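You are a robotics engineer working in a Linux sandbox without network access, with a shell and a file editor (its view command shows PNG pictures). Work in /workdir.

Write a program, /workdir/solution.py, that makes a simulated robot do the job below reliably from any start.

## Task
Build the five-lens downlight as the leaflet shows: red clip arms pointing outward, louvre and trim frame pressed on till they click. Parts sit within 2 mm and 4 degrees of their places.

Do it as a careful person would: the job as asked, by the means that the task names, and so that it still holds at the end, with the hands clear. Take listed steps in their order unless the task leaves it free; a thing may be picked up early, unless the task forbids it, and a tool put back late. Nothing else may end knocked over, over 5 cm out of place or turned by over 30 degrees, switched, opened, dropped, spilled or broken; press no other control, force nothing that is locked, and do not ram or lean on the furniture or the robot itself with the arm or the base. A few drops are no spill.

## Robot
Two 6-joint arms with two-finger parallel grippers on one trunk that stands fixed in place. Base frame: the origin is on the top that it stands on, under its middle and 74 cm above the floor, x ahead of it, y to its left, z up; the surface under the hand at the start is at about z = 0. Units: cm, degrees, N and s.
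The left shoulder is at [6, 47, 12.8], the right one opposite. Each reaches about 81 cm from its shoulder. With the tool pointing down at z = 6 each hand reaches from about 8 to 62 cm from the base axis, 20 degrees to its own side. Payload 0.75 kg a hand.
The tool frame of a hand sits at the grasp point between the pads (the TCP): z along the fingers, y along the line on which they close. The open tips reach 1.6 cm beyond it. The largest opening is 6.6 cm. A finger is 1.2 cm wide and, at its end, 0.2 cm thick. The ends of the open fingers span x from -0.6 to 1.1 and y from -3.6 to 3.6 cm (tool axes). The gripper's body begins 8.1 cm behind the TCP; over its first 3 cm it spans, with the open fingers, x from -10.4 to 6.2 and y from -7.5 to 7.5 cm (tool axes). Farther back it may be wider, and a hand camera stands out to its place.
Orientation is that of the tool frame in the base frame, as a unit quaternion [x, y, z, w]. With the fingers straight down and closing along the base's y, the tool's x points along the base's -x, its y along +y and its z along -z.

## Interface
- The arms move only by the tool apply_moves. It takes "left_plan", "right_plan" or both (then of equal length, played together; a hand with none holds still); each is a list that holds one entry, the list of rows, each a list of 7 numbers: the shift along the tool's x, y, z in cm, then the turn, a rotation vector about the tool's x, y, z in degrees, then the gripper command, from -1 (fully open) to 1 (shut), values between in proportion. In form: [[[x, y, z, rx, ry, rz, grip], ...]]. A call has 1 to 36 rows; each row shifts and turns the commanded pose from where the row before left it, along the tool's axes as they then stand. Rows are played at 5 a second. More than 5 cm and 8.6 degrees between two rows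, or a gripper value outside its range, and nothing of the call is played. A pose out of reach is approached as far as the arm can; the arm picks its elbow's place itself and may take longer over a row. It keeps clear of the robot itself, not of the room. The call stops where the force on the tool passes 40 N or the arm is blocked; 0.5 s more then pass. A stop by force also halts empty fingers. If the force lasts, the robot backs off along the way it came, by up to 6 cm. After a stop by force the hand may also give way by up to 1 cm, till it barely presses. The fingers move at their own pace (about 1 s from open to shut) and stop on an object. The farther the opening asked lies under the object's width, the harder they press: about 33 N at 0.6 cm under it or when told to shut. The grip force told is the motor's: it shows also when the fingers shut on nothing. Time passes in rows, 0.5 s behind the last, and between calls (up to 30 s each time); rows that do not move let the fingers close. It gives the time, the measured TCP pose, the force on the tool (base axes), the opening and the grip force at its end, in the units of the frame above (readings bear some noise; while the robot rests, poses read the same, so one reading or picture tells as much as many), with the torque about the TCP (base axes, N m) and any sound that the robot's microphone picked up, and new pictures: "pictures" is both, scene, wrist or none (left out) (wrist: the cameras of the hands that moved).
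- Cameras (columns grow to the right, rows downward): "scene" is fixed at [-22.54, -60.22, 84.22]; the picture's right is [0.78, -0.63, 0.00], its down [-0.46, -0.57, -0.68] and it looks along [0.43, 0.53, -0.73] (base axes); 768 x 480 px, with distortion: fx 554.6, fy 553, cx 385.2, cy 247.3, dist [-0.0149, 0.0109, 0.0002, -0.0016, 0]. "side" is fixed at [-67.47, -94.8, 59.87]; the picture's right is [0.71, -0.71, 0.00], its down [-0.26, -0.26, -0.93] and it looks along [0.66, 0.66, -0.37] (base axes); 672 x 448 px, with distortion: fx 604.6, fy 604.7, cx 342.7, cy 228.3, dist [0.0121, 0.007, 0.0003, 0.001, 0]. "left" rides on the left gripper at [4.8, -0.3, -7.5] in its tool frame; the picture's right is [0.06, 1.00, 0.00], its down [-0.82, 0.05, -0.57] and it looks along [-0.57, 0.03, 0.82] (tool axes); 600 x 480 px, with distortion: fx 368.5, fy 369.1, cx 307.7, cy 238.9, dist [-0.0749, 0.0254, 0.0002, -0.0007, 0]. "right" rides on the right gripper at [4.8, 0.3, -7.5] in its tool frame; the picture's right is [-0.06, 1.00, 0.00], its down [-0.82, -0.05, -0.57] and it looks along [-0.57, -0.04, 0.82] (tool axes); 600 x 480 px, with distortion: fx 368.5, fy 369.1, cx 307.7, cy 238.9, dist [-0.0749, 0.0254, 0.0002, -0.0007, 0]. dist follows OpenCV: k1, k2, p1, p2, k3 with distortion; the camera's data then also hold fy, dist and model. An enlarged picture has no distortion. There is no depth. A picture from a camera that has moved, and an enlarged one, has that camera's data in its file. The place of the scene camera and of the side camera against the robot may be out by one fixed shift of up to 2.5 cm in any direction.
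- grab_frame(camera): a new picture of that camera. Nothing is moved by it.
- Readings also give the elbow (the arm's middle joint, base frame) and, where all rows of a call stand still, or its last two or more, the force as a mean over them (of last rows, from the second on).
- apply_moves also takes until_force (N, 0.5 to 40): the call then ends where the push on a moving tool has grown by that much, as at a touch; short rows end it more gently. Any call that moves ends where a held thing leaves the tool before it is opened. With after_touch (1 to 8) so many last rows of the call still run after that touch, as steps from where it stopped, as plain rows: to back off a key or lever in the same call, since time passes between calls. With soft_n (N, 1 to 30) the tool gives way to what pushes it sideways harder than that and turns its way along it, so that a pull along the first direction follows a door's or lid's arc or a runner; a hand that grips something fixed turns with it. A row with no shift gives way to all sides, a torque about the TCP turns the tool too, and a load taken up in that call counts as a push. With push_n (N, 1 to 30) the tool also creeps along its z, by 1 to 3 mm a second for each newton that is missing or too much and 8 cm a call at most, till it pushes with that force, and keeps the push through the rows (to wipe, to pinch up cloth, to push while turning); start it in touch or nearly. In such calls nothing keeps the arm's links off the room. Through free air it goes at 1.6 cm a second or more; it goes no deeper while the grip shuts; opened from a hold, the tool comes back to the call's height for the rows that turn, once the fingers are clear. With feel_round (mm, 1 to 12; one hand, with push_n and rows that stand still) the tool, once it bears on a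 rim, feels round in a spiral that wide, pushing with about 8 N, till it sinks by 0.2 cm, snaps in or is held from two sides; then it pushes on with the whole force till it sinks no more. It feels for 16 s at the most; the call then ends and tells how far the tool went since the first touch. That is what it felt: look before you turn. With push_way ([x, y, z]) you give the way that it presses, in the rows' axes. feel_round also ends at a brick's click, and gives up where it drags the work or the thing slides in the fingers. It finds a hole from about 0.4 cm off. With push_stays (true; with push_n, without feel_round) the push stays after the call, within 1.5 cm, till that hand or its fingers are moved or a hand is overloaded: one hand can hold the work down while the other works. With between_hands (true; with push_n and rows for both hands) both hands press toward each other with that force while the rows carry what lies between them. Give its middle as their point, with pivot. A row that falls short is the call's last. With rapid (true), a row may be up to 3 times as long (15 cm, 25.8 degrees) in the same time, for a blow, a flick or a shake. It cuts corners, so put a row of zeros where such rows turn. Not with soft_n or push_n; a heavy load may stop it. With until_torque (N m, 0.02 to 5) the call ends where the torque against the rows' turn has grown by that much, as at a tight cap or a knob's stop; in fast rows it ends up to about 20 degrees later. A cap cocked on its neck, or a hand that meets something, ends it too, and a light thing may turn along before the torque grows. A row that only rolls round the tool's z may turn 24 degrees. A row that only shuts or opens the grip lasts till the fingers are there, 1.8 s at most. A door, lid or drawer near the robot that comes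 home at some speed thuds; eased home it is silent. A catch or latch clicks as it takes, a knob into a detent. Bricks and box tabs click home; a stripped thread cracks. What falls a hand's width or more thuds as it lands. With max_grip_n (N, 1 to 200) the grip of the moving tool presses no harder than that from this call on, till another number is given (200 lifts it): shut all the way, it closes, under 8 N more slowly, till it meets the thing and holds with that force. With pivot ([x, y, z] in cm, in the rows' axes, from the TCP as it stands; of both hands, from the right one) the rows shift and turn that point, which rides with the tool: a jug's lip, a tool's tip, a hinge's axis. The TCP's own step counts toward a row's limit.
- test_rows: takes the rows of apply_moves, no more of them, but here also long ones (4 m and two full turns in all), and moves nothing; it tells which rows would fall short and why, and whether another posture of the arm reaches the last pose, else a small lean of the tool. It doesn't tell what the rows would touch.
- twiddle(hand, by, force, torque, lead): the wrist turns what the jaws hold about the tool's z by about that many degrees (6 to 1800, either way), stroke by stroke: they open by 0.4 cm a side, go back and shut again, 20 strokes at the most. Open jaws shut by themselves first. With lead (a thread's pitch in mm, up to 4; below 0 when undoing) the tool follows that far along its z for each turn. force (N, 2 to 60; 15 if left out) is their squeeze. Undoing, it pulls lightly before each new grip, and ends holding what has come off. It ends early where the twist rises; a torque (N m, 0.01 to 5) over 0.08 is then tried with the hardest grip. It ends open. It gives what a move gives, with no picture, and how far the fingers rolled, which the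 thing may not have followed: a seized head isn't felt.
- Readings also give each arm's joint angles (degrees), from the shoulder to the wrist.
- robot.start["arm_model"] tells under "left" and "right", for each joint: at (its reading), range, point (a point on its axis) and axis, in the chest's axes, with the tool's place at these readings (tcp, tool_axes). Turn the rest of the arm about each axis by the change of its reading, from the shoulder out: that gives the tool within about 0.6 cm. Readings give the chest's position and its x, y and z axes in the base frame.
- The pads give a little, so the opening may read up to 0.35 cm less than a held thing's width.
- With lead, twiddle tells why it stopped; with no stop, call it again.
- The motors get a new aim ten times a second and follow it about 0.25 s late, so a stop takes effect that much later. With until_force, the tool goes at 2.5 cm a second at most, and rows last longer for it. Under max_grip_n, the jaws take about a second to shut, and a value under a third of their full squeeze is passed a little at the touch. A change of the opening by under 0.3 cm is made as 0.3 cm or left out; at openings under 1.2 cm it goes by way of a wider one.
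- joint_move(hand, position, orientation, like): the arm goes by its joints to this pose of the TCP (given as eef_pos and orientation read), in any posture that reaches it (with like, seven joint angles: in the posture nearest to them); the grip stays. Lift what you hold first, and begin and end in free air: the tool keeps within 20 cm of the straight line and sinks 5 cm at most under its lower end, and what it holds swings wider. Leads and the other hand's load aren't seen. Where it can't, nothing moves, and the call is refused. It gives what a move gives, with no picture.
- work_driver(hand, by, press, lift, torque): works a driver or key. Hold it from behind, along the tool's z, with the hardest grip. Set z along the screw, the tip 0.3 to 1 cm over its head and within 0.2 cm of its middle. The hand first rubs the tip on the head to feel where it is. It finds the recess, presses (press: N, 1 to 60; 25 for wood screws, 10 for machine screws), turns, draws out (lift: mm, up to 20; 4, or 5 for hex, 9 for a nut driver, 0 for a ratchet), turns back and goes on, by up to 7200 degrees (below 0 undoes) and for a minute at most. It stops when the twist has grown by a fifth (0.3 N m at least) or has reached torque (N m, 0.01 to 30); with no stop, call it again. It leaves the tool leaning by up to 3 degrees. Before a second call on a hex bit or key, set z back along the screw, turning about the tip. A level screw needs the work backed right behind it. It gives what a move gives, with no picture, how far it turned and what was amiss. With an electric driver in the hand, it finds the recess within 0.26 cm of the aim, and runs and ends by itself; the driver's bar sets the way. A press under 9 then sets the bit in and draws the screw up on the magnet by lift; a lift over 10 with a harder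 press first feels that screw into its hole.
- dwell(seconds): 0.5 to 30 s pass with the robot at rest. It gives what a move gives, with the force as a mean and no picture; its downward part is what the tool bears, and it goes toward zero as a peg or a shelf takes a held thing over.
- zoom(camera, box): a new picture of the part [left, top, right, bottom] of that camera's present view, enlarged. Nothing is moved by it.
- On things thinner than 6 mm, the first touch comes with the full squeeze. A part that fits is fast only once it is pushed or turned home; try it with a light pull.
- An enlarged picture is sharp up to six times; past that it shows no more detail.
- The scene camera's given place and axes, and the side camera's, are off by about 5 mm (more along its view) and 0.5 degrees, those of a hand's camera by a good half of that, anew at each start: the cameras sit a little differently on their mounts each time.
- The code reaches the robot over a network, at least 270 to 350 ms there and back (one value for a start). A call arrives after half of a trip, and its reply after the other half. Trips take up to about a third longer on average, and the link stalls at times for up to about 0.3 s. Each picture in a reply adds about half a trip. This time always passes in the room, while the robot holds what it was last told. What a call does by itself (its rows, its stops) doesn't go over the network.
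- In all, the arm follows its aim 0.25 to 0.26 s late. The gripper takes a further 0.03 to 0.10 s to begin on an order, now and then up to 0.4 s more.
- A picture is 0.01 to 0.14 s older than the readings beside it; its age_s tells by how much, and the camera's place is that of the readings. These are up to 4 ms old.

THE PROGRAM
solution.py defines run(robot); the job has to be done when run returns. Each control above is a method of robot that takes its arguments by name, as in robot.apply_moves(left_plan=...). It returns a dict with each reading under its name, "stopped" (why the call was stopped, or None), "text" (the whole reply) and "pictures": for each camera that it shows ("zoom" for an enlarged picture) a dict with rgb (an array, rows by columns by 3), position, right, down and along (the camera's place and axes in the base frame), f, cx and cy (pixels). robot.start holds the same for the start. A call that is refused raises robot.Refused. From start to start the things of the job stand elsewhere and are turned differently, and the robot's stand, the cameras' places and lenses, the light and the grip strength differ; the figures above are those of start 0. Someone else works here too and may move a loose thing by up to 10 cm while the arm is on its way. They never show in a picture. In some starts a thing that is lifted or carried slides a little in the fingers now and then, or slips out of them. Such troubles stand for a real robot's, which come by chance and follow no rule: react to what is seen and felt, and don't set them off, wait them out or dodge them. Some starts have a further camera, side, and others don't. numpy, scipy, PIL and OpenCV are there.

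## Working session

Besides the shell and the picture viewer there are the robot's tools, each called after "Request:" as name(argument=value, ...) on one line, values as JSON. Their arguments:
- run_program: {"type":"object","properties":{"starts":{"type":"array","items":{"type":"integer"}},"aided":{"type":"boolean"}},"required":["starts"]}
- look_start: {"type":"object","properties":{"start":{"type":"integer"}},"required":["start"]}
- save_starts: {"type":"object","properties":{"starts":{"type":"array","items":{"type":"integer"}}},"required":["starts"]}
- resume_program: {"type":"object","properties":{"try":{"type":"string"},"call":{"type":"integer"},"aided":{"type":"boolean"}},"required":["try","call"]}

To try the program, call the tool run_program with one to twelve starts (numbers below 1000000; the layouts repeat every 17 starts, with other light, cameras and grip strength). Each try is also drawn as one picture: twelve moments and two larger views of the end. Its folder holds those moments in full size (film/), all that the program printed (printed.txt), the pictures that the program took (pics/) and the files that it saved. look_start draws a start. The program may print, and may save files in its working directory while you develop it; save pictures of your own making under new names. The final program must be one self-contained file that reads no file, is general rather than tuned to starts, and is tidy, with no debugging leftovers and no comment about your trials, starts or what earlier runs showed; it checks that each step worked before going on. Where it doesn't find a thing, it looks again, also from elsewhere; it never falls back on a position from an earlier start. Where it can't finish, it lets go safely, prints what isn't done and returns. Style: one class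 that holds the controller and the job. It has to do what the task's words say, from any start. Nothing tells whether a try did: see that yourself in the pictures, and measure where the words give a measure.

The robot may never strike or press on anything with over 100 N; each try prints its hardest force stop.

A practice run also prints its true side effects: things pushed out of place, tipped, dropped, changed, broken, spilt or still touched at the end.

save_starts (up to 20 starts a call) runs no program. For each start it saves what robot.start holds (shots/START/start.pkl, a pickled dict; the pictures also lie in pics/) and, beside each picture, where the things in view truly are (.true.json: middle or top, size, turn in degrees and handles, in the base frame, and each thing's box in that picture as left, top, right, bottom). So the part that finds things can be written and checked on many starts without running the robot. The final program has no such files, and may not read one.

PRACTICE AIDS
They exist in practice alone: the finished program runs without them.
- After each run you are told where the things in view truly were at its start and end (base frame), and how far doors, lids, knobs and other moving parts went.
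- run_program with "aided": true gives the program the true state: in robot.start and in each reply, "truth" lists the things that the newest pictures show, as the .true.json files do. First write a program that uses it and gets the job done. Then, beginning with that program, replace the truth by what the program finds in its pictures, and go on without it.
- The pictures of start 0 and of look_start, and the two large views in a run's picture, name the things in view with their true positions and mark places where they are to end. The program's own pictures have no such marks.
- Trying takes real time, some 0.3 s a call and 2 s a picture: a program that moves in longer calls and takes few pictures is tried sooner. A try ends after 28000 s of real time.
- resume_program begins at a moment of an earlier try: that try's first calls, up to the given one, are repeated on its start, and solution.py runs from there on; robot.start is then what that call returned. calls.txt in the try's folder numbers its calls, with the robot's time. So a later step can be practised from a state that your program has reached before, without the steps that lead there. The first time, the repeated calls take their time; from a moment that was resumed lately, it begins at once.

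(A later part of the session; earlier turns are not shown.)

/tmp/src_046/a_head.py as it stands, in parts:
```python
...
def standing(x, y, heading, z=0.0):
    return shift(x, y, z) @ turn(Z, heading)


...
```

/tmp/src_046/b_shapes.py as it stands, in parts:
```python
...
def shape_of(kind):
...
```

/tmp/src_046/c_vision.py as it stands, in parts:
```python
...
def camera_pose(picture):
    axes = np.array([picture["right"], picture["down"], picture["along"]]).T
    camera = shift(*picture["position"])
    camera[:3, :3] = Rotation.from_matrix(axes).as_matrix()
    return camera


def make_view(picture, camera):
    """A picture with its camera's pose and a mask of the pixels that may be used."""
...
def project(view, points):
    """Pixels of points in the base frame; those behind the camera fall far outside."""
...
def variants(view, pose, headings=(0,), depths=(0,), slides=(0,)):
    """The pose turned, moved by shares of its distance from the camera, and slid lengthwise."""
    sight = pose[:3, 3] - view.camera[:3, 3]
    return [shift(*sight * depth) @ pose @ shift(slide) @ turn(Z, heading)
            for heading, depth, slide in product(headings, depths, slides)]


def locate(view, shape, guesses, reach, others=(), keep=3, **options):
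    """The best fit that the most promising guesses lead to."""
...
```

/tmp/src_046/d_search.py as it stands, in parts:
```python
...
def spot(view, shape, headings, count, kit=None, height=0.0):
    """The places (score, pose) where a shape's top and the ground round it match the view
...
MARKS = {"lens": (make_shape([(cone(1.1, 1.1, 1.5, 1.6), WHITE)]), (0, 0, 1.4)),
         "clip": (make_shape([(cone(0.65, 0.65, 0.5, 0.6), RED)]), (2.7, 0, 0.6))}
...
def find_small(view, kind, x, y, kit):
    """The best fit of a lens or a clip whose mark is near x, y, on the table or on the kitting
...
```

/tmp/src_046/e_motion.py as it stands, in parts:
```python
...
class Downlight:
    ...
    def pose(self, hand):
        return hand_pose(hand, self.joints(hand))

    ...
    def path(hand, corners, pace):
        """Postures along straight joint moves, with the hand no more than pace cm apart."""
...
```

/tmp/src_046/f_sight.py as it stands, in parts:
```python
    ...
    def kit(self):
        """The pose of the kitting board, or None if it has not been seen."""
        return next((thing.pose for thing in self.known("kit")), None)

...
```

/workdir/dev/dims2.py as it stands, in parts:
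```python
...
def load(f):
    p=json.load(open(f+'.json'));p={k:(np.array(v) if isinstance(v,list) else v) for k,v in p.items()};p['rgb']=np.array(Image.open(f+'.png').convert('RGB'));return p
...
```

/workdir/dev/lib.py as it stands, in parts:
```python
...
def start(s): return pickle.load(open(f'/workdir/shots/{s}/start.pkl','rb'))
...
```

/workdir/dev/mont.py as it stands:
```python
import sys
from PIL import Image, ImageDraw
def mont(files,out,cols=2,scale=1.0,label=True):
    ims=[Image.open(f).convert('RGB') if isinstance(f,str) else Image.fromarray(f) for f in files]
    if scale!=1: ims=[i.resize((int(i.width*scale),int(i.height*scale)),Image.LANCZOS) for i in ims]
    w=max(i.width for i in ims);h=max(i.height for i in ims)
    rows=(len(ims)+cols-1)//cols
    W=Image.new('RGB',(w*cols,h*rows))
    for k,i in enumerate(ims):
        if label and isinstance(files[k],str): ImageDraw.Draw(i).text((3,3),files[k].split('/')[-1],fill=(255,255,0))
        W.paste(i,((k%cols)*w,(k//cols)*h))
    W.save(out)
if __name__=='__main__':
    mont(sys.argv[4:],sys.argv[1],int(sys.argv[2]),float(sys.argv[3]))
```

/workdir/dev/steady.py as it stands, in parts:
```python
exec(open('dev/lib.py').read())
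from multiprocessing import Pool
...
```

```bash
cd /workdir; cp solution.py /tmp/final_047.py; cp solution.py dev/final_047.txt; ls -d runs/*_start2 runs/*_start19 runs/*_start36 runs/*_start53 runs/*_start70 2>/dev/null; for r in runs/*_start2; do echo "=== $r"; wc -l $r/solution.py $r/printed.txt; done; ls dev; python3 - <<'E'
import pickle
D=pickle.load(open('shots/2/start.pkl','rb'))
for h in('left','right'):
    m=D['arm_model'][h]
    print(h,m)
E
```

```text
runs/012_start2
runs/013_start2
runs/014_start2
runs/031_start2
=== runs/012_start2
  666 runs/012_start2/solution.py
   10 runs/012_start2/printed.txt
  676 total
=== runs/013_start2
  667 runs/013_start2/solution.py
    7 runs/013_start2/printed.txt
  674 total
=== runs/014_start2
  672 runs/014_start2/solution.py
   19 runs/014_start2/printed.txt
  691 total
=== runs/031_start2
  2057 runs/031_start2/solution.py
    14 runs/031_start2/printed.txt
  2071 total
an1.py
an2.py
an3.py
an4.py
an5.py
an6.py
base0.py
dims.py
dims2.py
dims3.py
dims4.py
dims5.py
dims6.py
final.py
final_047.txt
lib.py
mk.sh
mont.py
ortho.py
pitch.py
plot.py
src
steady.py
sub.py
t_a.py
t_b.py
t_c.py
t_cal.py
t_cast.py
t_clip.py
t_find.py
t_hold.py
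t_insp.py
t_judge.py
t_kin.py
t_leaf.py
t_lens.py
t_lower.py
t_map.py
t_model.py
t_place.py
t_plan.py
t_small.py
t_spot.py
vis0.py
x_dev.py
x_flip.py
x_fold.py
x_mast.py
x_perch.py
x_shk.py
x_survey.py
x_sync.py
x_top.py
left {'at': [4.06, -13.79, 0.0, 94.76, -0.12, 100.11, 3.94], 'range': [[-175.0, 175.0], [-104.0, 70.0], [0.0, 0.0], [2.0, 178.0], [-175.0, 175.0], [-105.0, 126.0], [-175.0, 175.0]], 'point': [[6.0, 47.0, -4.8], [6.0, 47.0, 0.0], [6.0, 47.0, 0.0], [4.64, 47.1, 30.56], [24.34, 45.7, 33.7], [34.19, 45.0, 35.27], [33.99, 45.04, 24.79]], 'axis': [[0.0, 0.0, -1.0], [0.0707, 0.9975, 0.0], [0.0, 0.0, 0.0], [0.0707, 0.9975, 0.0], [-0.9851, 0.0699, -0.1569], [0.0704, 0.9975, 0.002], [0.0188, -0.0033, 0.9998]], 'slides': [False, False, False, False, False, False, False], 'tcp': [33.82, 45.07, 15.3], 'tool_axes': [[-0.9998, 0.0008, 0.018], [0.0009, 1.0, 0.0033], [-0.018, 0.0033, -0.9998]]}
right {'at': [-0.03, -3.68, 0.0, 99.33, -0.07, 85.53, 0.22], 'range': [[-175.0, 175.0], [-104.0, 70.0], [0.0, 0.0], [2.0, 178.0], [-175.0, 175.0], [-105.0, 126.0], [-175.0, 175.0]], 'point': [[6.0, -47.0, -4.8], [6.0, -47.0, 0.0], [6.0, -47.0, 0.0], [10.01, -47.0, 30.32], [29.92, -47.01, 28.36], [39.87, -47.02, 27.37], [39.66, -47.03, 16.9]], 'axis': [[0.0, 0.0, 1.0], [0.0006, 1.0, 0.0], [0.0, 0.0, 0.0], [0.0006, 1.0, 0.0], [0.9952, -0.0006, -0.0983], [0.0004, 1.0, -0.0013], [-0.0205, -0.0013, -0.9998]], 'slides': [False, False, False, False, False, False, False], 'tcp': [39.47, -47.04, 7.4], 'tool_axes': [[-0.9998, 0.005, 0.0197], [0.005, 1.0, -0.0014], [-0.0197, -0.0013, -0.9998]]}
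```

View /workdir/runs/047_start223/film.png

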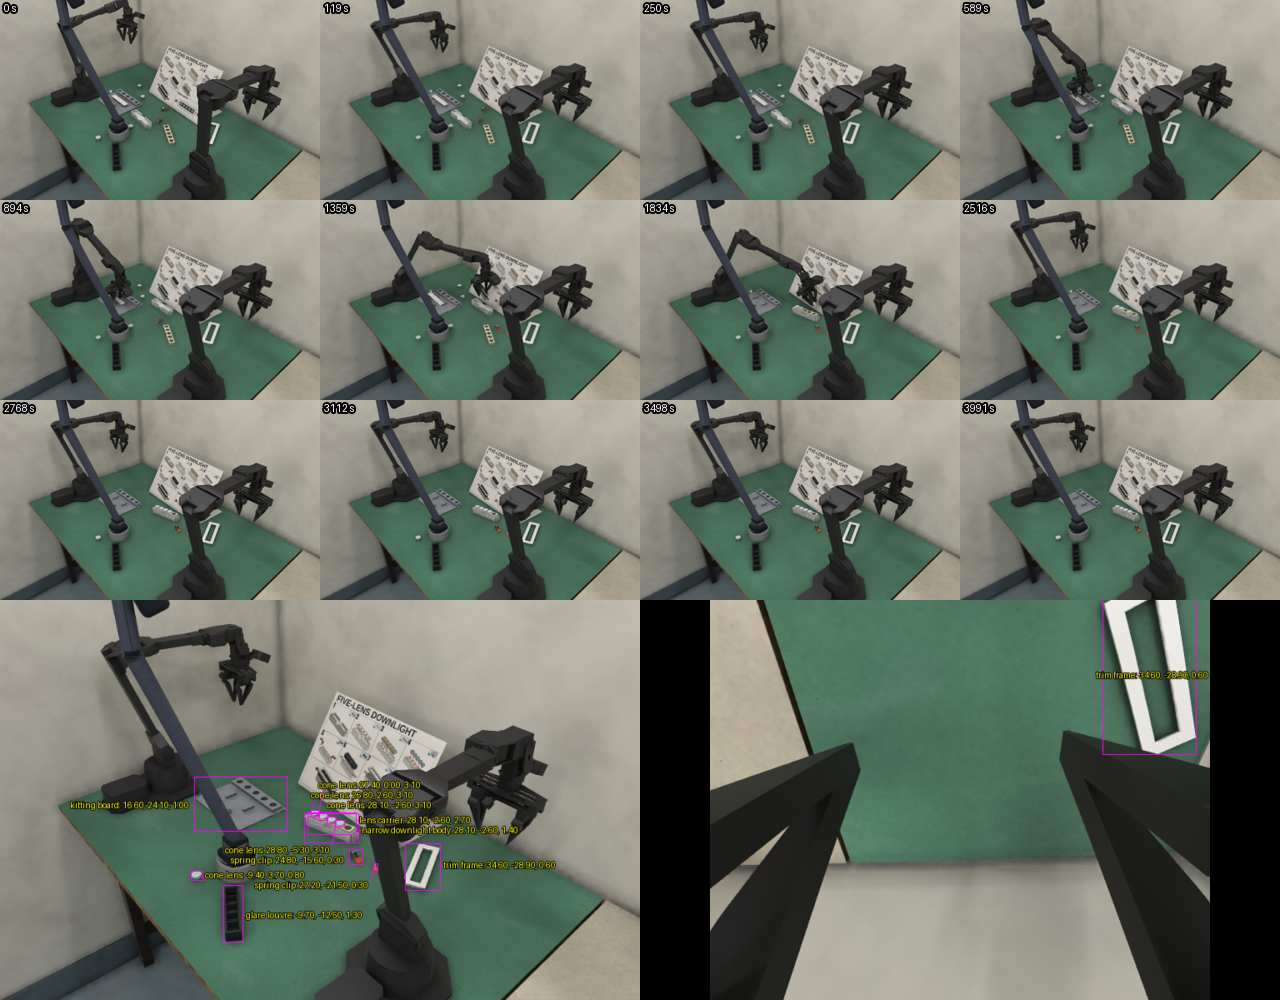

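```bash
cd /workdir; for r in runs/012_start2 runs/013_start2 runs/014_start2; do echo "=== $r"; sed -n '/^def run/,$p' $r/solution.py; cut -c1-600 $r/printed.txt; done; echo; cat dev/x_flip.py | tail -40; ls runs | head -20
```

```text
=== runs/012_start2
def run(robot):
    d=Downlight(robot);log=[]
    lf=SimpleNamespace(kind='leaflet',pose=standing(52,0,0),bounds=[shape_of('leaflet').planes.astype(float)]);d.things.append(lf)
    def snap(cam,tag):
        p=robot.grab_frame(camera=cam)['pictures'][cam];log.append((tag,cam,p,{k:v for k,v in d.state.items() if k!='pictures'}))
    for h in HANDS: print('park',h,d.travel(h,PARKED[h]),d.state['time_s'])
    snap('scene','parked')
    for h,g in(('left',1),('right',-1)):
        for t in((38,33),(34,8),(8,8),(12,28)):
            V=d.vantages(h,(t[0],g*t[1],0),36)
            ok=any(d.travel(h,v) for v in V[:3])
            print(h,t,len(V),ok,d.state['time_s'],d.joints(h),between(d.aim[h],d.pose(h)),d.state['stopped'])
            snap(h,t)
        d.travel(h,PARKED[h])
    pickle.dump((robot.start,log),open('survey.pkl','wb'))
park left True 2.3
park right True 4.6
left (38, 33) 79 True 7.7 [-22.47   1.71  -8.01  -6.39 112.3  -23.83] [-0.08  0.2  -0.07  0.53  0.14 -0.31] None
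left (34, 8) 56 True 11.4 [-52.55  33.6  -55.71 -15.05 122.14 -59.7 ] [ 0.2   0.07 -0.26  0.83 -0.32  0.11] None
left (8, 8) 58 False 11.4 [-52.55  33.6  -55.71 -15.05 122.14 -59.7 ] [ 0.2   0.07 -0.26  0.83 -0.32  0.11] None
left (12, 28) 30 True 21.8 [-61.39  -5.2    4.47  -9.38 121.54 -19.98] [ 0.33 -0.27 -0.3   0.82 -0.75  0.57] None
right (38, 33) 82 True 28.5 [ 22.24   1.35  -7.4    6.47 111.77  23.81] [-0.1  -0.3  -0.18 -0.34 -0.09  0.05] None
right (34, 8) 56 True 32.1 [ 52.64  32.79 -54.03  14.44 121.28  59.43] [ 0.17 -0.21 -0.42 -1.07 -0.67 -0.19] None
right (8, 8) 66 False 32.1 [ 52.64  32.79 -54.03  14.44 121.28  59.43] [ 0.17 -0.21 -0.42 -1.07 -0.67 -0.19] None
right (12, 28) 85 True 43.5 [ 73.46 -25.83  19.43  -1.65 113.77  -1.44] [ 0.14  0.1  -0.17 -0.71 -1.06 -0.36] None
=== runs/013_start2
def run(robot):
    d=Downlight(robot);log=[];h='left'
    rng=np.random.default_rng(1)
    d.travel(h,standing(16,22,130,14));start=posture(h,d.aim[h]);n=0
    while n<260:
        P=standing(rng.uniform(-16,18),rng.uniform(-8,22),rng.uniform(0,360),rng.choice([1,1,8,16,28]))@turn(Y,rng.choice([0,0,-30,30]))
        q=posture(h,P)
        if joint_room(q)<0: continue
        line=np.linspace(start,q,30);r=d.arm_room(h,line,finger_balls(6.6),floor=-5)
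        if r.min()<-3 or r.min()>7: continue
        poses=list(hand_pose(h,line[1:]));n+=1
        try: t=robot.test_rows(left_plan=[d.rows(h,poses)])['text']
        except robot.Refused as e: t='REFUSED '+str(e)
        log.append((line,r,t))
        if n<8: print(P[:3,3],r.min().round(1),t[:200])
    pickle.dump(log,open('mast.pkl','wb'))
[-4.79 15.65  1.  ] 1.0 left hand would fall short: row 7, 8, 9, 10, 11, 12, 13, 14, 15, 16, 17, 18, 19, 20, 21, 22, 23, 24, 25, 26, 27, 28, 29 (row 7: the arm would meet the robot's body; short by 0.6 cm and 1.0 degrees; no
[16.7  13.74 28.  ] 2.0 every row is in reach
[-10.54  21.1    1.  ] 2.0 left hand would fall short: row 5, 6, 7, 8, 9, 10, 11, 12, 13, 14, 15, 16, 17, 18, 19, 20, 21, 22, 23, 24, 25, 26, 27, 28, 29 (row 5: the arm would meet the robot's body; short by 0.4 cm and 1.0 degre
[ 5.2 15.3 16. ] 2.0 left hand would fall short: row 8, 9, 10, 11, 12, 13, 14, 15, 16, 17, 18, 19, 20, 21, 22, 23, 24, 25, 26, 27, 28, 29 (row 8: the arm would meet the robot's body; short by 0.3 cm and 2.0 degrees; no cl
[-14.65   7.86   1.  ] -2.7 left hand would fall short: row 6, 7, 8, 9, 10, 11, 12, 13, 14, 15, 16, 17, 18, 19, 20, 21, 22, 23, 24, 25, 26, 27, 28, 29 (row 6: the arm would meet the robot's body; short by 1.0 cm and 1.0 degrees;
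[ 5.81 17.58 28.  ] 2.0 left hand would fall short: row 12, 13, 14, 15, 16, 17, 18, 19, 20, 21, 22, 23, 24, 25, 26, 27, 28, 29 (row 12: the arm would meet the robot's body; short by 0.5 cm and 2.0 degrees; no clear posture r
[12.56  7.28 28.  ] 2.0 left hand would fall short: row 10, 11, 12, 13, 14, 15, 16, 17, 18, 19, 20, 21, 22, 23, 24, 25, 26, 27, 28, 29 (row 10: the arm would meet the robot's body; short by 0.7 cm and 2.0 degrees; no clear p
=== runs/014_start2
def run(robot):
    d=Downlight(robot);h='right'
    d.travel(h,standing(25,-35,200,22));start=posture(h,d.aim[h])
    def test(qs):
        try: t=robot.test_rows(right_plan=[d.rows(h,list(hand_pose(h,np.array(qs))))])['text']
        except robot.Refused as e: return 'REFUSED '+str(e)
        m=re.search(r'short: row ([\d, ]+)\((.*)',t)
        if not m: return t
        r=[int(x) for x in m[1].split(',')]
        return 'bad waist %s | %s'%([round(float(qs[k-1][0]),1) for k in (r[0],r[-1])],m[2][:150])+' n=%d'%len(r)
    for sign in(1,-1):
      for a2,a3 in((-75,50),(-60,45),(-45,40),(-30,30),(-15,20),(0,10),(15,-10),(30,-40),(45,-75),(60,-80))[::1 if sign>0 else 3]:
        q0=np.array([sign*68,a2,a3,0,70,0.])
        qs=list(np.linspace(start,q0,7)[1:])+[q0+[sign*w,0,0,0,0,0] for w in np.r_[np.arange(2,16,1.),np.arange(16,64,3.)]]
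        print(sign,a2,a3,test(qs))
    for P in(standing(-9.7,-22,120,12),standing(-12,-35,120,15),standing(-18,-47,180,15),standing(3,-23,120,12),standing(-9.7,-12.5,120,10)):
        T=P@inv(TOOL_TO_PINCH)
        try:
            d.state=robot.joint_move(hand=h,position=list(map(float,T[:3,3])),orientation=list(map(float,Rotation.from_matrix(T[:3,:3]).as_quat())))
            print('jm',posture(h,P),d.state['right_joint angles'],d.state['right_eef_pos'],d.state['stopped'])
        except robot.Refused as e: print('jm',posture(h,P),'REFUSED',e)
1 -75 50 bad waist [68.0, 73.0] | row 6: the arm would meet the robot's body; short by 0.6 cm and 3.0 degrees; another posture of the arm reaches the last pose) n=5
1 -60 45 bad waist [76.0, 129.0] | row 13: the arm would meet the robot's body; short by 0.3 cm and 1.0 degrees; no clear posture reaches the last pose from here; it does with the tool  n=24
1 -45 40 bad waist [77.0, 129.0] | row 14: the arm would meet the robot's body; short by 0.5 cm and 1.0 degrees; no clear posture reaches the last pose from here) n=23
1 -30 30 bad waist [77.0, 129.0] | row 14: the arm would meet the robot's body; short by 0.5 cm and 1.0 degrees; no clear posture reaches the last pose from here) n=23
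1 -15 20 bad waist [77.0, 129.0] | row 14: the arm would meet the robot's body; short by 0.4 cm and 1.0 degrees; no clear posture reaches the last pose from here) n=23
1 0 10 bad waist [77.0, 129.0] | row 14: the arm would meet the robot's body; short by 0.4 cm and 1.0 degrees; no clear posture reaches the last pose from here) n=23
1 15 -10 bad waist [77.0, 129.0] | row 14: the arm would meet the robot's body; short by 0.4 cm and 1.0 degrees; no clear posture reaches the last pose from here) n=23
1 30 -40 bad waist [77.0, 129.0] | row 14: the arm would meet the robot's body; short by 0.5 cm and 1.0 degrees; no clear posture reaches the last pose from here) n=23
1 45 -75 bad waist [77.0, 129.0] | row 14: the arm would meet the robot's body; short by 0.7 cm and 1.0 degrees; no clear posture reaches the last pose from here) n=23
1 60 -80 bad waist [77.0, 129.0] | row 14: the arm would meet the robot's body; short by 0.4 cm and 0.0 degrees; no clear posture reaches the last pose from here) n=23
-1 -75 50 bad waist [-68.0, -74.0] | row 6: the arm would meet the robot's body; short by 1.5 cm and 6.0 degrees; another posture of the arm reaches the last pose) n=6
-1 -30 30 bad waist [-68.0, -129.0] | row 6: the arm would meet the robot's body; short by 1.6 cm and 3.0 degrees; no clear posture reaches the last pose from here) n=31
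-1 15 -10 bad waist [-68.0, -129.0] | row 6: the arm would meet the robot's body; short by 2.5 cm and 3.0 degrees; no clear posture reaches the last pose from here) n=31
-1 60 -80 bad waist [-68.0, -129.0] | row 6: the arm would meet the robot's body; short by 3.3 cm and 3.0 degrees; no clear posture reaches the last pose from here) n=31
jm [ 122.2   -9.8   28.8    0.    71.  -177.8] REFUSED it found no way there; nothing moved
jm [ 146.7  -26.8   37.7    0.    79.1 -153.3] REFUSED it found no way there; nothing moved
jm [180.  -22.1  34.1   0.   78.  180. ] REFUSED it found no way there; nothing moved
jm [ 96.8 -20.   38.3   0.   71.7 156.8] REFUSED it found no way there; nothing moved
jm [114.4   6.5  13.6   0.   69.9 174.4] REFUSED it found no way there; nothing moved


np.set_printoptions(precision=1,suppress=True,linewidth=190)
def run(robot):
    d=Downlight(robot)
    def test(h,Q,tag):
        rows=d.rows(h,Q)
        try: t=robot.test_rows(**{h+'_plan':[rows]})['text']
        except robot.Refused as e: t='REFUSED '+str(e)
        m=re.search(r'\(row (\d+):.*',t,re.S)
        print(tag,h,(Q[int(m.group(1))-1],m.group(0)[:170]) if m else t[:100])
    for h,s in (('right',-1),('left',1)):
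        q=d.joints(h)
        Q=[np.r_[s*w,q[1:]] for w in (15,30,45)+tuple(np.arange(52,72,0.7))]
        test(h,Q,'outward')
        for w,r in ((40,160),(40,-160),(58,160),(62,160),(62,-160),(64,160)):
            end=np.array([s*w,-100,-60,r,110,0.])
            mid=np.array([s*30,-100,-50,r,90,0.])
            Q=list(np.linspace(q,mid,28)[1:])+list(np.linspace(mid,end,9)[1:])
            test(h,Q,f'flip {w} {r}')
002_start0
003_start0
004_start0
005_start0
006_start9
007_start9
008_start17
009_start17
010_start17
011_start17
012_start0
012_start2
013_start2
014_start2
015_start24
015_start25
015_start30
015_start31
016_start24
016_start30
```

```bash
cd /workdir; for r in $(grep -l "flip {w}" runs/*/solution.py); do d=$(dirname $r); echo "== $d"; cut -c1-330 $d/printed.txt; done; for r in $(grep -l "fold" runs/*_start0/solution.py runs/*_start17/solution.py runs/*_start9/solution.py); do d=$(dirname $r); echo "== $d"; done; cat dev/x_fold.py | head -40; cat runs/031_start2/printed.txt; grep -v "hold\|track\|judge\|press\|refit\|wedged" runs/031_start2/log.txt | head -50
```

```text
== runs/031_start2
outward right (array([-66. ,  -3.8,   9.5,  -0.1,  85.5,   0.3]), "(row 24: the arm would meet the robot's body; short by 0.4 cm and 1.0 degrees; no clear posture reaches the last pose from here; it does with the tool turned by [-5.0, 14")
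flip 40 160 right (array([-12.3, -43. , -14.8,  65.1,  87.3,   0.2]), "(row 11: the arm can't take that pose from this posture; short by 1.5 cm and 2.0 degrees; no clear posture reaches the last pose from here)")
flip 40 -160 right (array([-12.3, -43. , -14.8, -65.3,  87.3,   0.2]), "(row 11: the arm can't take that pose from this posture; short by 1.1 cm and 1.0 degrees; no clear posture reaches the last pose from here)")
flip 58 160 right (array([-12.3, -43. , -14.8,  65.1,  87.3,   0.2]), "(row 11: the arm can't take that pose from this posture; short by 1.5 cm and 2.0 degrees; no clear posture reaches the last pose from here)")
flip 62 160 right (array([-12.3, -43. , -14.8,  65.1,  87.3,   0.2]), "(row 11: the arm can't take that pose from this posture; short by 1.5 cm and 2.0 degrees; no clear posture reaches the last pose from here)")
flip 62 -160 right (array([-12.3, -43. , -14.8, -65.3,  87.3,   0.2]), "(row 11: the arm can't take that pose from this posture; short by 1.1 cm and 1.0 degrees; no clear posture reaches the last pose from here)")
flip 64 160 right (array([-12.3, -43. , -14.8,  65.1,  87.3,   0.2]), "(row 11: the arm can't take that pose from this posture; short by 1.5 cm and 2.0 degrees; no clear posture reaches the last pose from here)")
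outward left (array([ 66. , -13.9,   4.9,   0.2, 100. ,  -4.1]), "(row 24: the arm would meet the robot's body; short by 0.5 cm and 1.0 degrees; no clear posture reaches the last pose from here; it does with the tool turned by [4.0, 15.")
flip 40 160 left (array([  8.5, -45.8, -15.4,  59.4,  96.3,  -2.6]), "(row 10: the arm can't take that pose from this posture; short by 5.3 cm and 8.0 degrees; no clear posture reaches the last pose from here)")
flip 40 -160 left (array([  24.9,  -87.2,  -41.9, -136.3,   91.5,   -0.6]), "(row 23: the arm would meet the robot's body; short by 1.4 cm and 2.0 degrees; no clear posture reaches the last pose from here)")
flip 58 160 left (array([  8.5, -45.8, -15.4,  59.4,  96.3,  -2.6]), "(row 10: the arm can't take that pose from this posture; short by 5.3 cm and 8.0 degrees; no clear posture reaches the last pose from here)")
flip 62 160 left (array([  8.5, -45.8, -15.4,  59.4,  96.3,  -2.6]), "(row 10: the arm can't take that pose from this posture; short by 5.3 cm and 8.0 degrees; no clear posture reaches the last pose from here)")
flip 62 -160 left (array([  24.9,  -87.2,  -41.9, -136.3,   91.5,   -0.6]), "(row 23: the arm would meet the robot's body; short by 1.4 cm and 2.0 degrees; no clear posture reaches the last pose from here)")
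flip 64 160 left (array([  8.5, -45.8, -15.4,  59.4,  96.3,  -2.6]), "(row 10: the arm can't take that pose from this posture; short by 5.3 cm and 8.0 degrees; no clear posture reaches the last pose from here)")

import pickle
def run(robot):
    d=Downlight(robot);rng=np.random.default_rng(1);out=[]
    for h,N in (('right',520),('left',130)):
        q0=d.joints(h);s=-np.sign(SHOULDER[h][1]);n=0
        while n<N:
            a=np.radians(rng.uniform(-20,130))*s;r=rng.uniform(10,30)
            P=shift(SHOULDER[h][0]+r*np.cos(a),SHOULDER[h][1]+r*np.sin(a),rng.uniform(0.5,12))
            b=rng.uniform(0,360);P=P@turn(Z,b)@turn(Y,rng.uniform(0,55))@turn(Z,rng.uniform(0,360))
            q=posture(h,P)
            if joint_room(h,q)<0 or q[2]<45: continue
            if d.arm_room(h,q[None])[0]<-2.5: continue
            mid=q0+(q-q0)*0.6
            Q=np.vstack([np.linspace(q0,mid,13)[1:],np.linspace(mid,q,25)[1:]])
            try: t=robot.test_rows(**{h+'_plan':[d.rows(h,Q)]})['text']
            except robot.Refused as e: t='REFUSED '+str(e)
            out.append((h,Q,t));n+=1
    pickle.dump(out,open('fold.pkl','wb'));print(len(out),sum('fall short' in t for _,_,t in out))
outward right (array([-66. ,  -3.8,   9.5,  -0.1,  85.5,   0.3]), "(row 24: the arm would meet the robot's body; short by 0.4 cm and 1.0 degrees; no clear posture reaches the last pose from here; it does with the tool turned by [-5.0, 14")
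flip 40 160 right (array([-12.3, -43. , -14.8,  65.1,  87.3,   0.2]), "(row 11: the arm can't take that pose from this posture; short by 1.5 cm and 2.0 degrees; no clear posture reaches the last pose from here)")
flip 40 -160 right (array([-12.3, -43. , -14.8, -65.3,  87.3,   0.2]), "(row 11: the arm can't take that pose from this posture; short by 1.1 cm and 1.0 degrees; no clear posture reaches the last pose from here)")
flip 58 160 right (array([-12.3, -43. , -14.8,  65.1,  87.3,   0.2]), "(row 11: the arm can't take that pose from this posture; short by 1.5 cm and 2.0 degrees; no clear posture reaches the last pose from here)")
flip 62 160 right (array([-12.3, -43. , -14.8,  65.1,  87.3,   0.2]), "(row 11: the arm can't take that pose from this posture; short by 1.5 cm and 2.0 degrees; no clear posture reaches the last pose from here)")
flip 62 -160 right (array([-12.3, -43. , -14.8, -65.3,  87.3,   0.2]), "(row 11: the arm can't take that pose from this posture; short by 1.1 cm and 1.0 degrees; no clear posture reaches the last pose from here)")
flip 64 160 right (array([-12.3, -43. , -14.8,  65.1,  87.3,   0.2]), "(row 11: the arm can't take that pose from this posture; short by 1.5 cm and 2.0 degrees; no clear posture reaches the last pose from here)")
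outward left (array([ 66. , -13.9,   4.9,   0.2, 100. ,  -4.1]), "(row 24: the arm would meet the robot's body; short by 0.5 cm and 1.0 degrees; no clear posture reaches the last pose from here; it does with the tool turned by [4.0, 15.")
flip 40 160 left (array([  8.5, -45.8, -15.4,  59.4,  96.3,  -2.6]), "(row 10: the arm can't take that pose from this posture; short by 5.3 cm and 8.0 degrees; no clear posture reaches the last pose from here)")
flip 40 -160 left (array([  24.9,  -87.2,  -41.9, -136.3,   91.5,   -0.6]), "(row 23: the arm would meet the robot's body; short by 1.4 cm and 2.0 degrees; no clear posture reaches the last pose from here)")
flip 58 160 left (array([  8.5, -45.8, -15.4,  59.4,  96.3,  -2.6]), "(row 10: the arm can't take that pose from this posture; short by 5.3 cm and 8.0 degrees; no clear posture reaches the last pose from here)")
flip 62 160 left (array([  8.5, -45.8, -15.4,  59.4,  96.3,  -2.6]), "(row 10: the arm can't take that pose from this posture; short by 5.3 cm and 8.0 degrees; no clear posture reaches the last pose from here)")
flip 62 -160 left (array([  24.9,  -87.2,  -41.9, -136.3,   91.5,   -0.6]), "(row 23: the arm would meet the robot's body; short by 1.4 cm and 2.0 degrees; no clear posture reaches the last pose from here)")
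flip 64 160 left (array([  8.5, -45.8, -15.4,  59.4,  96.3,  -2.6]), "(row 10: the arm can't take that pose from this posture; short by 5.3 cm and 8.0 degrees; no clear posture reaches the last pose from here)")grep: runs/031_start2/log.txt: No such file or directory
```

```bash
cd /workdir; R=runs/047_start223; head -3 $R/calls.txt | cut -c1-300; tail -2 $R/calls.txt | cut -c1-300; ls $R/pics/*.png | wc -l; python3 - <<'E'
import glob,json,sys,numpy as np
sys.path.insert(0,'dev')
from mont import mont
from PIL import Image
import cv2
F=sorted(glob.glob('runs/047_start223/pics/*.png'),key=lambda f:int(f.split('/')[-1].split('_')[0]))
print(json.load(open(F[-1][:-3]+'json')))
for f in F[-330:]:
    j=json.load(open(f[:-3]+'json'));p=np.array(j['position']);a=np.array(j['along'])
    if p[2]<22: print(f.split('/')[-1],p.round(1),(p-a*p[2]/a[2]).round(1))
E
```

```text
1 2.2 s joint_move
2 2.6 s test_rows
3 5.0 s apply_moves
1962 3985.5 s test_rows
1963 3991.0 s apply_moves
453
{'position': [29.0, 30.3, 15.87], 'right': [0.734, -0.6772, -0.0518], 'down': [-0.3694, -0.4622, 0.8062], 'along': [-0.5698, -0.5726, -0.5893], 'f': 368.5, 'cx': 307.7, 'cy': 238.9, 'fy': 369.1, 'dist': [-0.0749, 0.0254, 0.0002, -0.0007, 0], 'model': 'radial', 'age_s': 0.018}
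752_left.png [16.3 29.6 17.6] [16.7 23.   0. ]
765_left.png [16.6 28.1 19.6] [17.  20.4  0. ]
769_left.png [16.2 28.9 14.1] [16.6 23.1  0. ]
772_left.png [16.1 29.4 11.8] [16.5 24.4  0. ]
780_left.png [16.  29.7 16.2] [16.6 22.9  0. ]
783_left.png [16.2 29.9 17.7] [16.5 23.3  0. ]
797_left.png [16.7 28.2 19.6] [17.2 20.7  0. ]
801_left.png [16.1 29.2 14.2] [16.5 23.3  0. ]
803_left.png [16.1 29.6 11.9] [16.4 24.6  0. ]
811_left.png [16.1 29.8 16. ] [16.6 23.1  0. ]
814_left.png [16.2 30.  17.5] [16.6 23.4  0. ]
860_right.png [33.6 -2.7 13.4] [ 3.  -7.8  0. ]
864_right.png [29.9 -2.8  9.6] [11.7 -6.2  0. ]
867_right.png [29.  -3.3  7.8] [14.1 -5.6  0. ]
875_right.png [28.6 -3.6 11.9] [ 5.5 -7.1  0. ]
878_right.png [ 22.2 -22.3  13.1] [30.4  1.2  0. ]
894_left.png [31.5  8.2 18.3] [32.3 -2.9  0. ]
898_left.png [30.9  8.  13. ] [31.3 -0.5  0. ]
902_left.png [30.9  8.  10.5] [31.3  1.1  0. ]
911_left.png [30.9  8.  14.3] [31.3 -1.   0. ]
914_left.png [27.4  2.  15.8] [30.7 -7.3  0. ]
930_left.png [17.2 18.1 16.8] [16.2 40.9  0. ]
934_left.png [16.7 19.6 11.6] [16.3 34.7  0. ]
936_left.png [16.4 20.3  9. ] [16.2 32.4  0. ]
945_left.png [16.3 20.6 13.5] [16.1 38.6 -0. ]
948_left.png [23.1  2.6 15.2] [ 27.9 -11.   -0. ]
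952_left.png [22.7  2.  12.7] [26.6 -9.6  0. ]
954_left.png [30.5  4.1 12.6] [34.4 -7.6  0. ]
958_left.png [26.5  3.  11.2] [29.9 -7.5  0. ]
965_left.png [26.5  3.  10.2] [29.6 -6.5  0. ]
971_left.png [34.9 -0.6 20.9] [16.9 -5.3  0. ]
979_right.png [ 15.8 -19.1  17.8] [22.7 -9.8  0. ]
982_right.png [ 15.8 -19.4  12.3] [ 20.7 -12.6   0. ]
986_right.png [ 15.7 -19.4  10.2] [ 19.9 -13.4   0. ]
993_right.png [ 15.8 -19.9  14.2] [ 21.6 -11.9   0. ]
996_right.png [32.  -6.1 16.6] [30.7  5.1  0. ]
998_right.png [32.3 -5.8 14.4] [31.3  3.5  0. ]
1000_right.png [24.5 -7.8 14.4] [23.5  1.6  0. ]
1003_right.png [28.5 -6.9 12.5] [27.5  1.3  0. ]
1014_right.png [28.6 -6.8 11.3] [27.8  0.5 -0. ]
1020_right.png [34.7 -1.5 20.6] [15.1 -4.6  0. ]
1026_left.png [17.2 13.4 21.2] [-23.8   1.9   0. ]
1035_left.png [36.4 35.2 18.3] [33.2 24.1  0. ]
1041_left.png [36.7 34.9 13.1] [34.5 26.7  0. ]
1048_left.png [37.  34.7 10.6] [35. 28.  0.]
1056_left.png [36.9 34.8 14.9] [34.4 25.4  0. ]
1059_left.png [23.   4.  17.8] [26.6 -6.5  0. ]
1061_left.png [22.7  3.6 15.3] [26. -6.  0.]
1063_left.png [30.   5.5 15.3] [33.4 -4.1  0. ]
1071_left.png [26.3  4.3 13.8] [29.1 -4.3  0. ]
1076_left.png [26.2  4.3 12.9] [28.8 -3.6  0. ]
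1082_left.png [38.8  8.6 13.9] [ 10.4 -19.1  -0. ]
1085_left.png [31.6 23.4 18.1] [28.4 12.3  0. ]
1089_left.png [29.3 23.5 12.9] [29.6 15.1  0. ]
1092_left.png [29.2 23.5 10.8] [29.7 16.5  0. ]
1101_left.png [29.3 23.5 14.8] [29.8 13.8  0. ]
1104_left.png [22.5  6.2 18. ] [26.  -4.3  0. ]
1106_left.png [22.   6.2 15.2] [25.2 -3.3  0. ]
1108_left.png [29.6  8.1 14.9] [32.6 -1.4  0. ]
1119_left.png [25.7  7.1 13.7] [28.5 -1.7  0. ]
1127_left.png [25.6  6.9 12.6] [28.2 -1.1  0. ]
1134_left.png [38.8  8.6 14.8] [  8.6 -21.6   0. ]
1137_left.png [20.8  5.3 12.6] [-5.9 -1.8 -0. ]
1143_left.png [17.   3.8  9. ] [-2.  -0.8  0. ]
1146_left.png [15.8  3.   7. ] [0.9 0.1 0. ]
1155_left.png [15.4  3.2 10.9] [-7.9 -1.5  0. ]
1158_left.png [23.9 -0.7 14. ] [ 30.5 -24.7   0. ]
1160_left.png [23.6 -0.7 11.6] [ 29.8 -22.8   0. ]
1162_left.png [30.9  1.1 11.4] [ 37.  -20.4   0. ]
1174_left.png [27.2  0.1 10.1] [ 32.6 -19.2  -0. ]
1183_left.png [27.3  0.   9.6] [ 32.4 -18.3   0. ]
1188_left.png [24.   1.9 13.5] [ 30.3 -21.4   0. ]
1190_left.png [23.   1.9 11.7] [ 29.2 -20.3   0. ]
1193_left.png [30.3  3.7 11.4] [ 36.5 -17.7   0. ]
1205_left.png [26.6  2.7 10. ] [ 32.  -16.9   0. ]
1211_left.png [26.6  2.8  9.4] [ 31.3 -15.1   0. ]
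1217_left.png [38.6  8.6 14.5] [  8.7 -20.8   0. ]
1220_left.png [21.8 30.3 18.8] [28.4 20.3  0. ]
1229_left.png [17.3 13.4 21.1] [-23.2   2.3   0. ]
1291_left.png [39.7  4.4 17.2] [ 12.6 -11.    0. ]
1294_left.png [36.2  9.4 14. ] [ 15.8 -23.8   0. ]
1297_left.png [30.1 -1.8 21.4] [20.9 -3.9  0. ]
1300_left.png [39.4  4.  17.2] [ 12.4 -10.9   0. ]
1303_left.png [36.2  9.4 13.9] [ 16.1 -23.3   0. ]
1314_left.png [17.2 13.6 21. ] [-22.6   2.8   0. ]
1376_left.png [39.7  4.3 17.3] [ 12.4 -11.4   0. ]
1379_left.png [36.1  9.4 14.1] [ 15.7 -23.8   0. ]
1390_left.png [17.2 13.6 21.1] [-22.8   2.6   0. ]
1452_left.png [39.   9.  14.7] [  9.1 -20.4   0. ]
1455_left.png [32.7 11.  14.2] [ 22. -26.  -0.]
1458_left.png [30.9 -1.5 21.3] [20.5 -4.1  0. ]
1489_left.png [39.2  3.7 17.5] [ 11.2 -12.4   0. ]
1492_left.png [36.1  9.7 14. ] [ 15.5 -24.5   0. ]
1504_left.png [17.1 13.6 21. ] [-23.4   2.3   0. ]
1519_left.png [17.7 48.1 14.6] [20.9 25.2  0. ]
1525_left.png [21.6 41.  18.4] [20.5 30.8  0. ]
1528_left.png [19.9 40.5 13.1] [19.2 33.4  0. ]
1531_left.png [19.6 40.5 10.5] [18.7 34.5  0. ]
1543_left.png [19.3 40.7 14.6] [17.8 32.5  0. ]
1546_left.png [21.8  5.8 16.3] [18.9 -2.4  0. ]
1564_left.png [17.2 13.8 21. ] [-23.3   2.8   0. ]
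1570_left.png [26.2 12.7 14.7] [13.9 -8.5  0. ]
1573_left.png [21.6 15.8 11.8] [ 16.5 -13.    0. ]
1577_left.png [20.4 12.9  6.3] [ 13.8 -23.1   0. ]
1579_left.png [19.9 11.1  4.4] [ 15.6 -14.7   0. ]
1587_left.png [19.8 10.1  8.8] [ 11.8 -38.9   0. ]
1590_left.png [32.  -5.8 17.6] [32.2  4.1  0. ]
1592_left.png [32.2 -5.8 15.1] [32.2  2.   0. ]
1595_left.png [24.9 -5.  15.5] [25.   2.9  0. ]
1601_left.png [28.2 -5.5 13.9] [28.5  1.5  0. ]
1608_left.png [28.2 -5.7 13.3] [28.5  1.1  0. ]
1614_left.png [39.   8.3 15.1] [  8.3 -21.6   0. ]
1617_left.png [25.7 28.1 15.8] [20.3  8.4  0. ]
1627_left.png [17.  13.8 21. ] [-23.2   2.6   0. ]
1689_left.png [39.2  9.1 14.7] [  9.7 -20.6   0. ]
1692_left.png [33.3  9.7 14.1] [ 22.8 -26.9   0. ]
1701_left.png [17.  14.1 20.9] [-22.6   3.    0. ]
1762_left.png [39.8  4.4 17.2] [ 12.9 -10.9   0. ]
1766_left.png [36.6  7.9 13.8] [ 16.8 -23.9   0. ]
1775_left.png [17.2 14.1 21. ] [-22.4   3.    0. ]
1837_left.png [39.9  4.4 17.4] [ 12.6 -11.2   0. ]
1840_left.png [36.7  8.  14. ] [ 16.5 -24.6  -0. ]
1877_left.png [17.  13.9 21. ] [-23.6   2.1   0. ]
1886_left.png [32.5 27.5 15.8] [ 9.5 27.4  0. ]
1896_left.png [17.2 14.  20.9] [-22.2   2.7   0. ]
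1958_left.png [39.2  9.1 14.8] [  9.3 -20.5  -0. ]
1961_left.png [33.2  9.9 14.1] [ 22.7 -26.9   0. ]
1970_left.png [17.1 14.1 21. ] [-22.4   2.9   0. ]
1979_left.png [30.6 33.4 17.4] [13.8 29.1  0. ]
1982_left.png [33.2 28.8 15.7] [10.5 35.4  0. ]
2020_left.png [17.1 13.8 20.9] [-23.2   2.2   0. ]
2029_left.png [31.8 34.6 15.9] [12.3 23.5  0. ]
2032_left.png [29.  30.3 15.9] [13.7 14.9  0. ]
```

```bash
cd /workdir; python3 - <<'E'
import sys,numpy as np
sys.path.insert(0,'dev')
from mont import mont
from PIL import Image
import cv2
ims=[]
for n in (1220,1229,1519,1531,1570,1579,1617,1886,1982):
    im=np.array(Image.open(f'runs/047_start223/pics/{n}_left.png').convert('RGB'));cv2.putText(im,str(n),(5,20),0,.7,(255,255,0),2);ims.append(im)
mont(ims,'v/a.png',3,.8)
E
```

```text
(no output)
```

View /workdir/v/a.png

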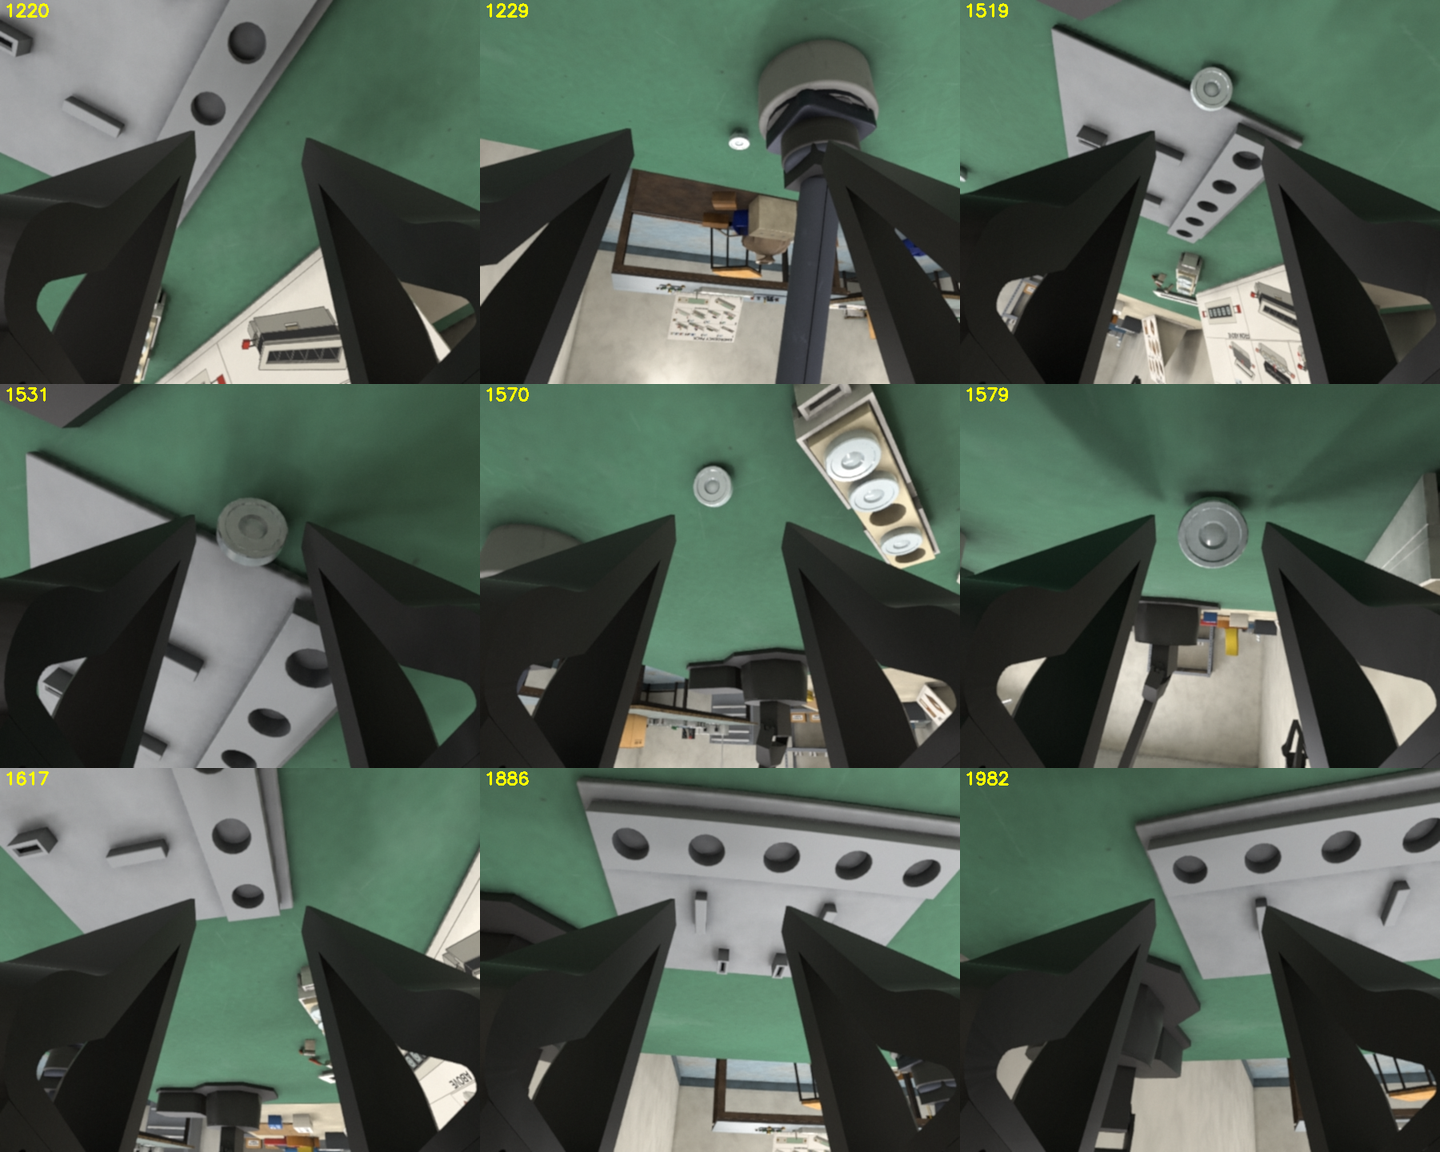

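```bash
cd /workdir; cat > /tmp/t2.py <<'E'
exec(open('dev/lib.py').read())
F=sorted(glob.glob('runs/047_start223/pics/*_left.png')+glob.glob('runs/047_start223/pics/*_right.png'),key=lambda f:int(f.split('/')[-1].split('_')[0]))
L=np.array([[18.1,36,1.4]]);kit=standing(16.5,24.2,-90);ims=[]
for f in F:
    j=json.load(open(f[:-3]+'json'))
    if j['position'][2]<22: continue
    p=dict(j,rgb=np.array(Image.open(f).convert('RGB')));v=make_view(p,camera_pose(p))
    u=project(v,L)[0];n=int(f.split('/')[-1].split('_')[0])
    if not(0<u[0]<600 and 0<u[1]<300) or n>1530: continue
    k=locate(v,shape_of('kit'),variants(v,kit,(-3,0,3),(-.05,0,.05)),45)
    if k.support>.5: v.camera=kit@inv(k.pose)@v.camera
    S=[(s,m) for s,m in spot(v,MARKS['lens'][0],[0],24,kit) if norm(m[:2,3]-L[0,:2])<3]
    r=find_small(v,'lens',*S[0][1][:2,3],kit) if S else None
    print(n,f[-9:],u.round(),round(norm(v.camera[:3,3]-L)),'kit',round(k.support,2),[round(s,2) for s,_ in S],r and (round(r.support,2),round(r.share,2),r.pose[:3,3]))
    im=p['rgb'].copy();cv2.putText(im,str(n),(5,20),0,.7,(255,255,0),2);cv2.circle(im,tuple(project(v,L)[0].astype(int)),25,(255,0,255));ims.append(im)
mont(ims[:12],'v/a.png',4,.7)
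E
python3 /tmp/t2.py
```

```text
36 _left.png [381. 180.] 41 kit 0.88 [np.float64(0.71)] (np.float64(0.66), np.float64(1.0), array([18.24, 35.34,  0.28]))
40 _left.png [534. 238.] 49 kit 0.58 [] None
85 _left.png [364. 262.] 37 kit 0.33 [np.float64(0.51), np.float64(0.42)] (np.float64(0.69), np.float64(1.0), array([17.02, 38.1 ,  0.51]))
848 _left.png [376. 174.] 42 kit 0.87 [] None
851 _left.png [519. 228.] 49 kit 0.61 [] None
854 _left.png [598.  32.] 48 kit 0.84 [] None
1029 _left.png [ 96. 267.] 42 kit 0.45 [] None
1223 _left.png [195.  88.] 34 kit 0.84 [np.float64(0.41)] (np.float64(0.67), np.float64(1.0), array([17.91, 35.49,  0.4 ]))
1232 _left.png [ 35. 234.] 44 kit 0.11 [] None
1244 _left.png [422. 117.] 35 kit 0.88 [np.float64(0.68)] (np.float64(0.7), np.float64(1.0), array([18.09, 35.48,  0.41]))
1250 _left.png [484.  18.] 30 kit 0.58 [np.float64(0.32)] (np.float64(0.37), np.float64(0.58), array([17.1 , 36.63,  0.04]))
1253 _left.png [85. 70.] 35 kit 0.82 [np.float64(0.33)] (np.float64(0.68), np.float64(1.0), array([17.94, 35.31,  0.66]))
1317 _left.png [ 50. 241.] 43 kit 0.19 [] None
1326 _left.png [316.  16.] 32 kit 0.89 [np.float64(0.53), np.float64(0.43), np.float64(0.41)] (np.float64(0.47), np.float64(1.0), array([18.68, 37.11,  1.46]))
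1329 _left.png [407.  44.] 33 kit 0.89 [np.float64(0.65), np.float64(0.53)] (np.float64(0.71), np.float64(1.0), array([18.08, 35.54,  0.24]))
1338 _left.png [87. 79.] 35 kit 0.81 [np.float64(0.31)] (np.float64(0.68), np.float64(1.0), array([17.96, 35.32,  0.66]))
1393 _left.png [ 47. 230.] 43 kit 0.16 [] None
1396 _left.png [  5. 129.] 42 kit 0.27 [np.float64(0.47), np.float64(0.35)] (np.float64(0.1), np.float64(0.34), array([15.9 , 35.3 ,  0.76]))
1402 _left.png [259.  70.] 33 kit 0.83 [np.float64(0.6), np.float64(0.59), np.float64(0.59)] (np.float64(0.18), np.float64(1.0), array([17.89, 34.99,  0.61]))
1411 _left.png [501.  18.] 32 kit 0.74 [np.float64(0.34)] (np.float64(0.1), np.float64(1.0), array([17.94, 34.87,  0.72]))
1414 _left.png [134. 103.] 34 kit 0.8 [np.float64(0.31)] (np.float64(0.76), np.float64(1.0), array([18.04, 35.29,  0.71]))
1480 _left.png [371. 174.] 41 kit 0.84 [np.float64(0.65)] (np.float64(0.73), np.float64(1.0), array([18.14, 35.5 ,  0.3 ]))
1483 _left.png [516. 229.] 49 kit 0.5 [] None
1486 _left.png [597.  34.] 48 kit 0.86 [] None
1507 _left.png [ 74. 264.] 43 kit 0.39 [] None
1516 _left.png [310. 227.] 36 kit 0.7 [np.float64(0.44)] (np.float64(0.66), np.float64(1.0), array([17.87, 36.35, -0.35]))
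```

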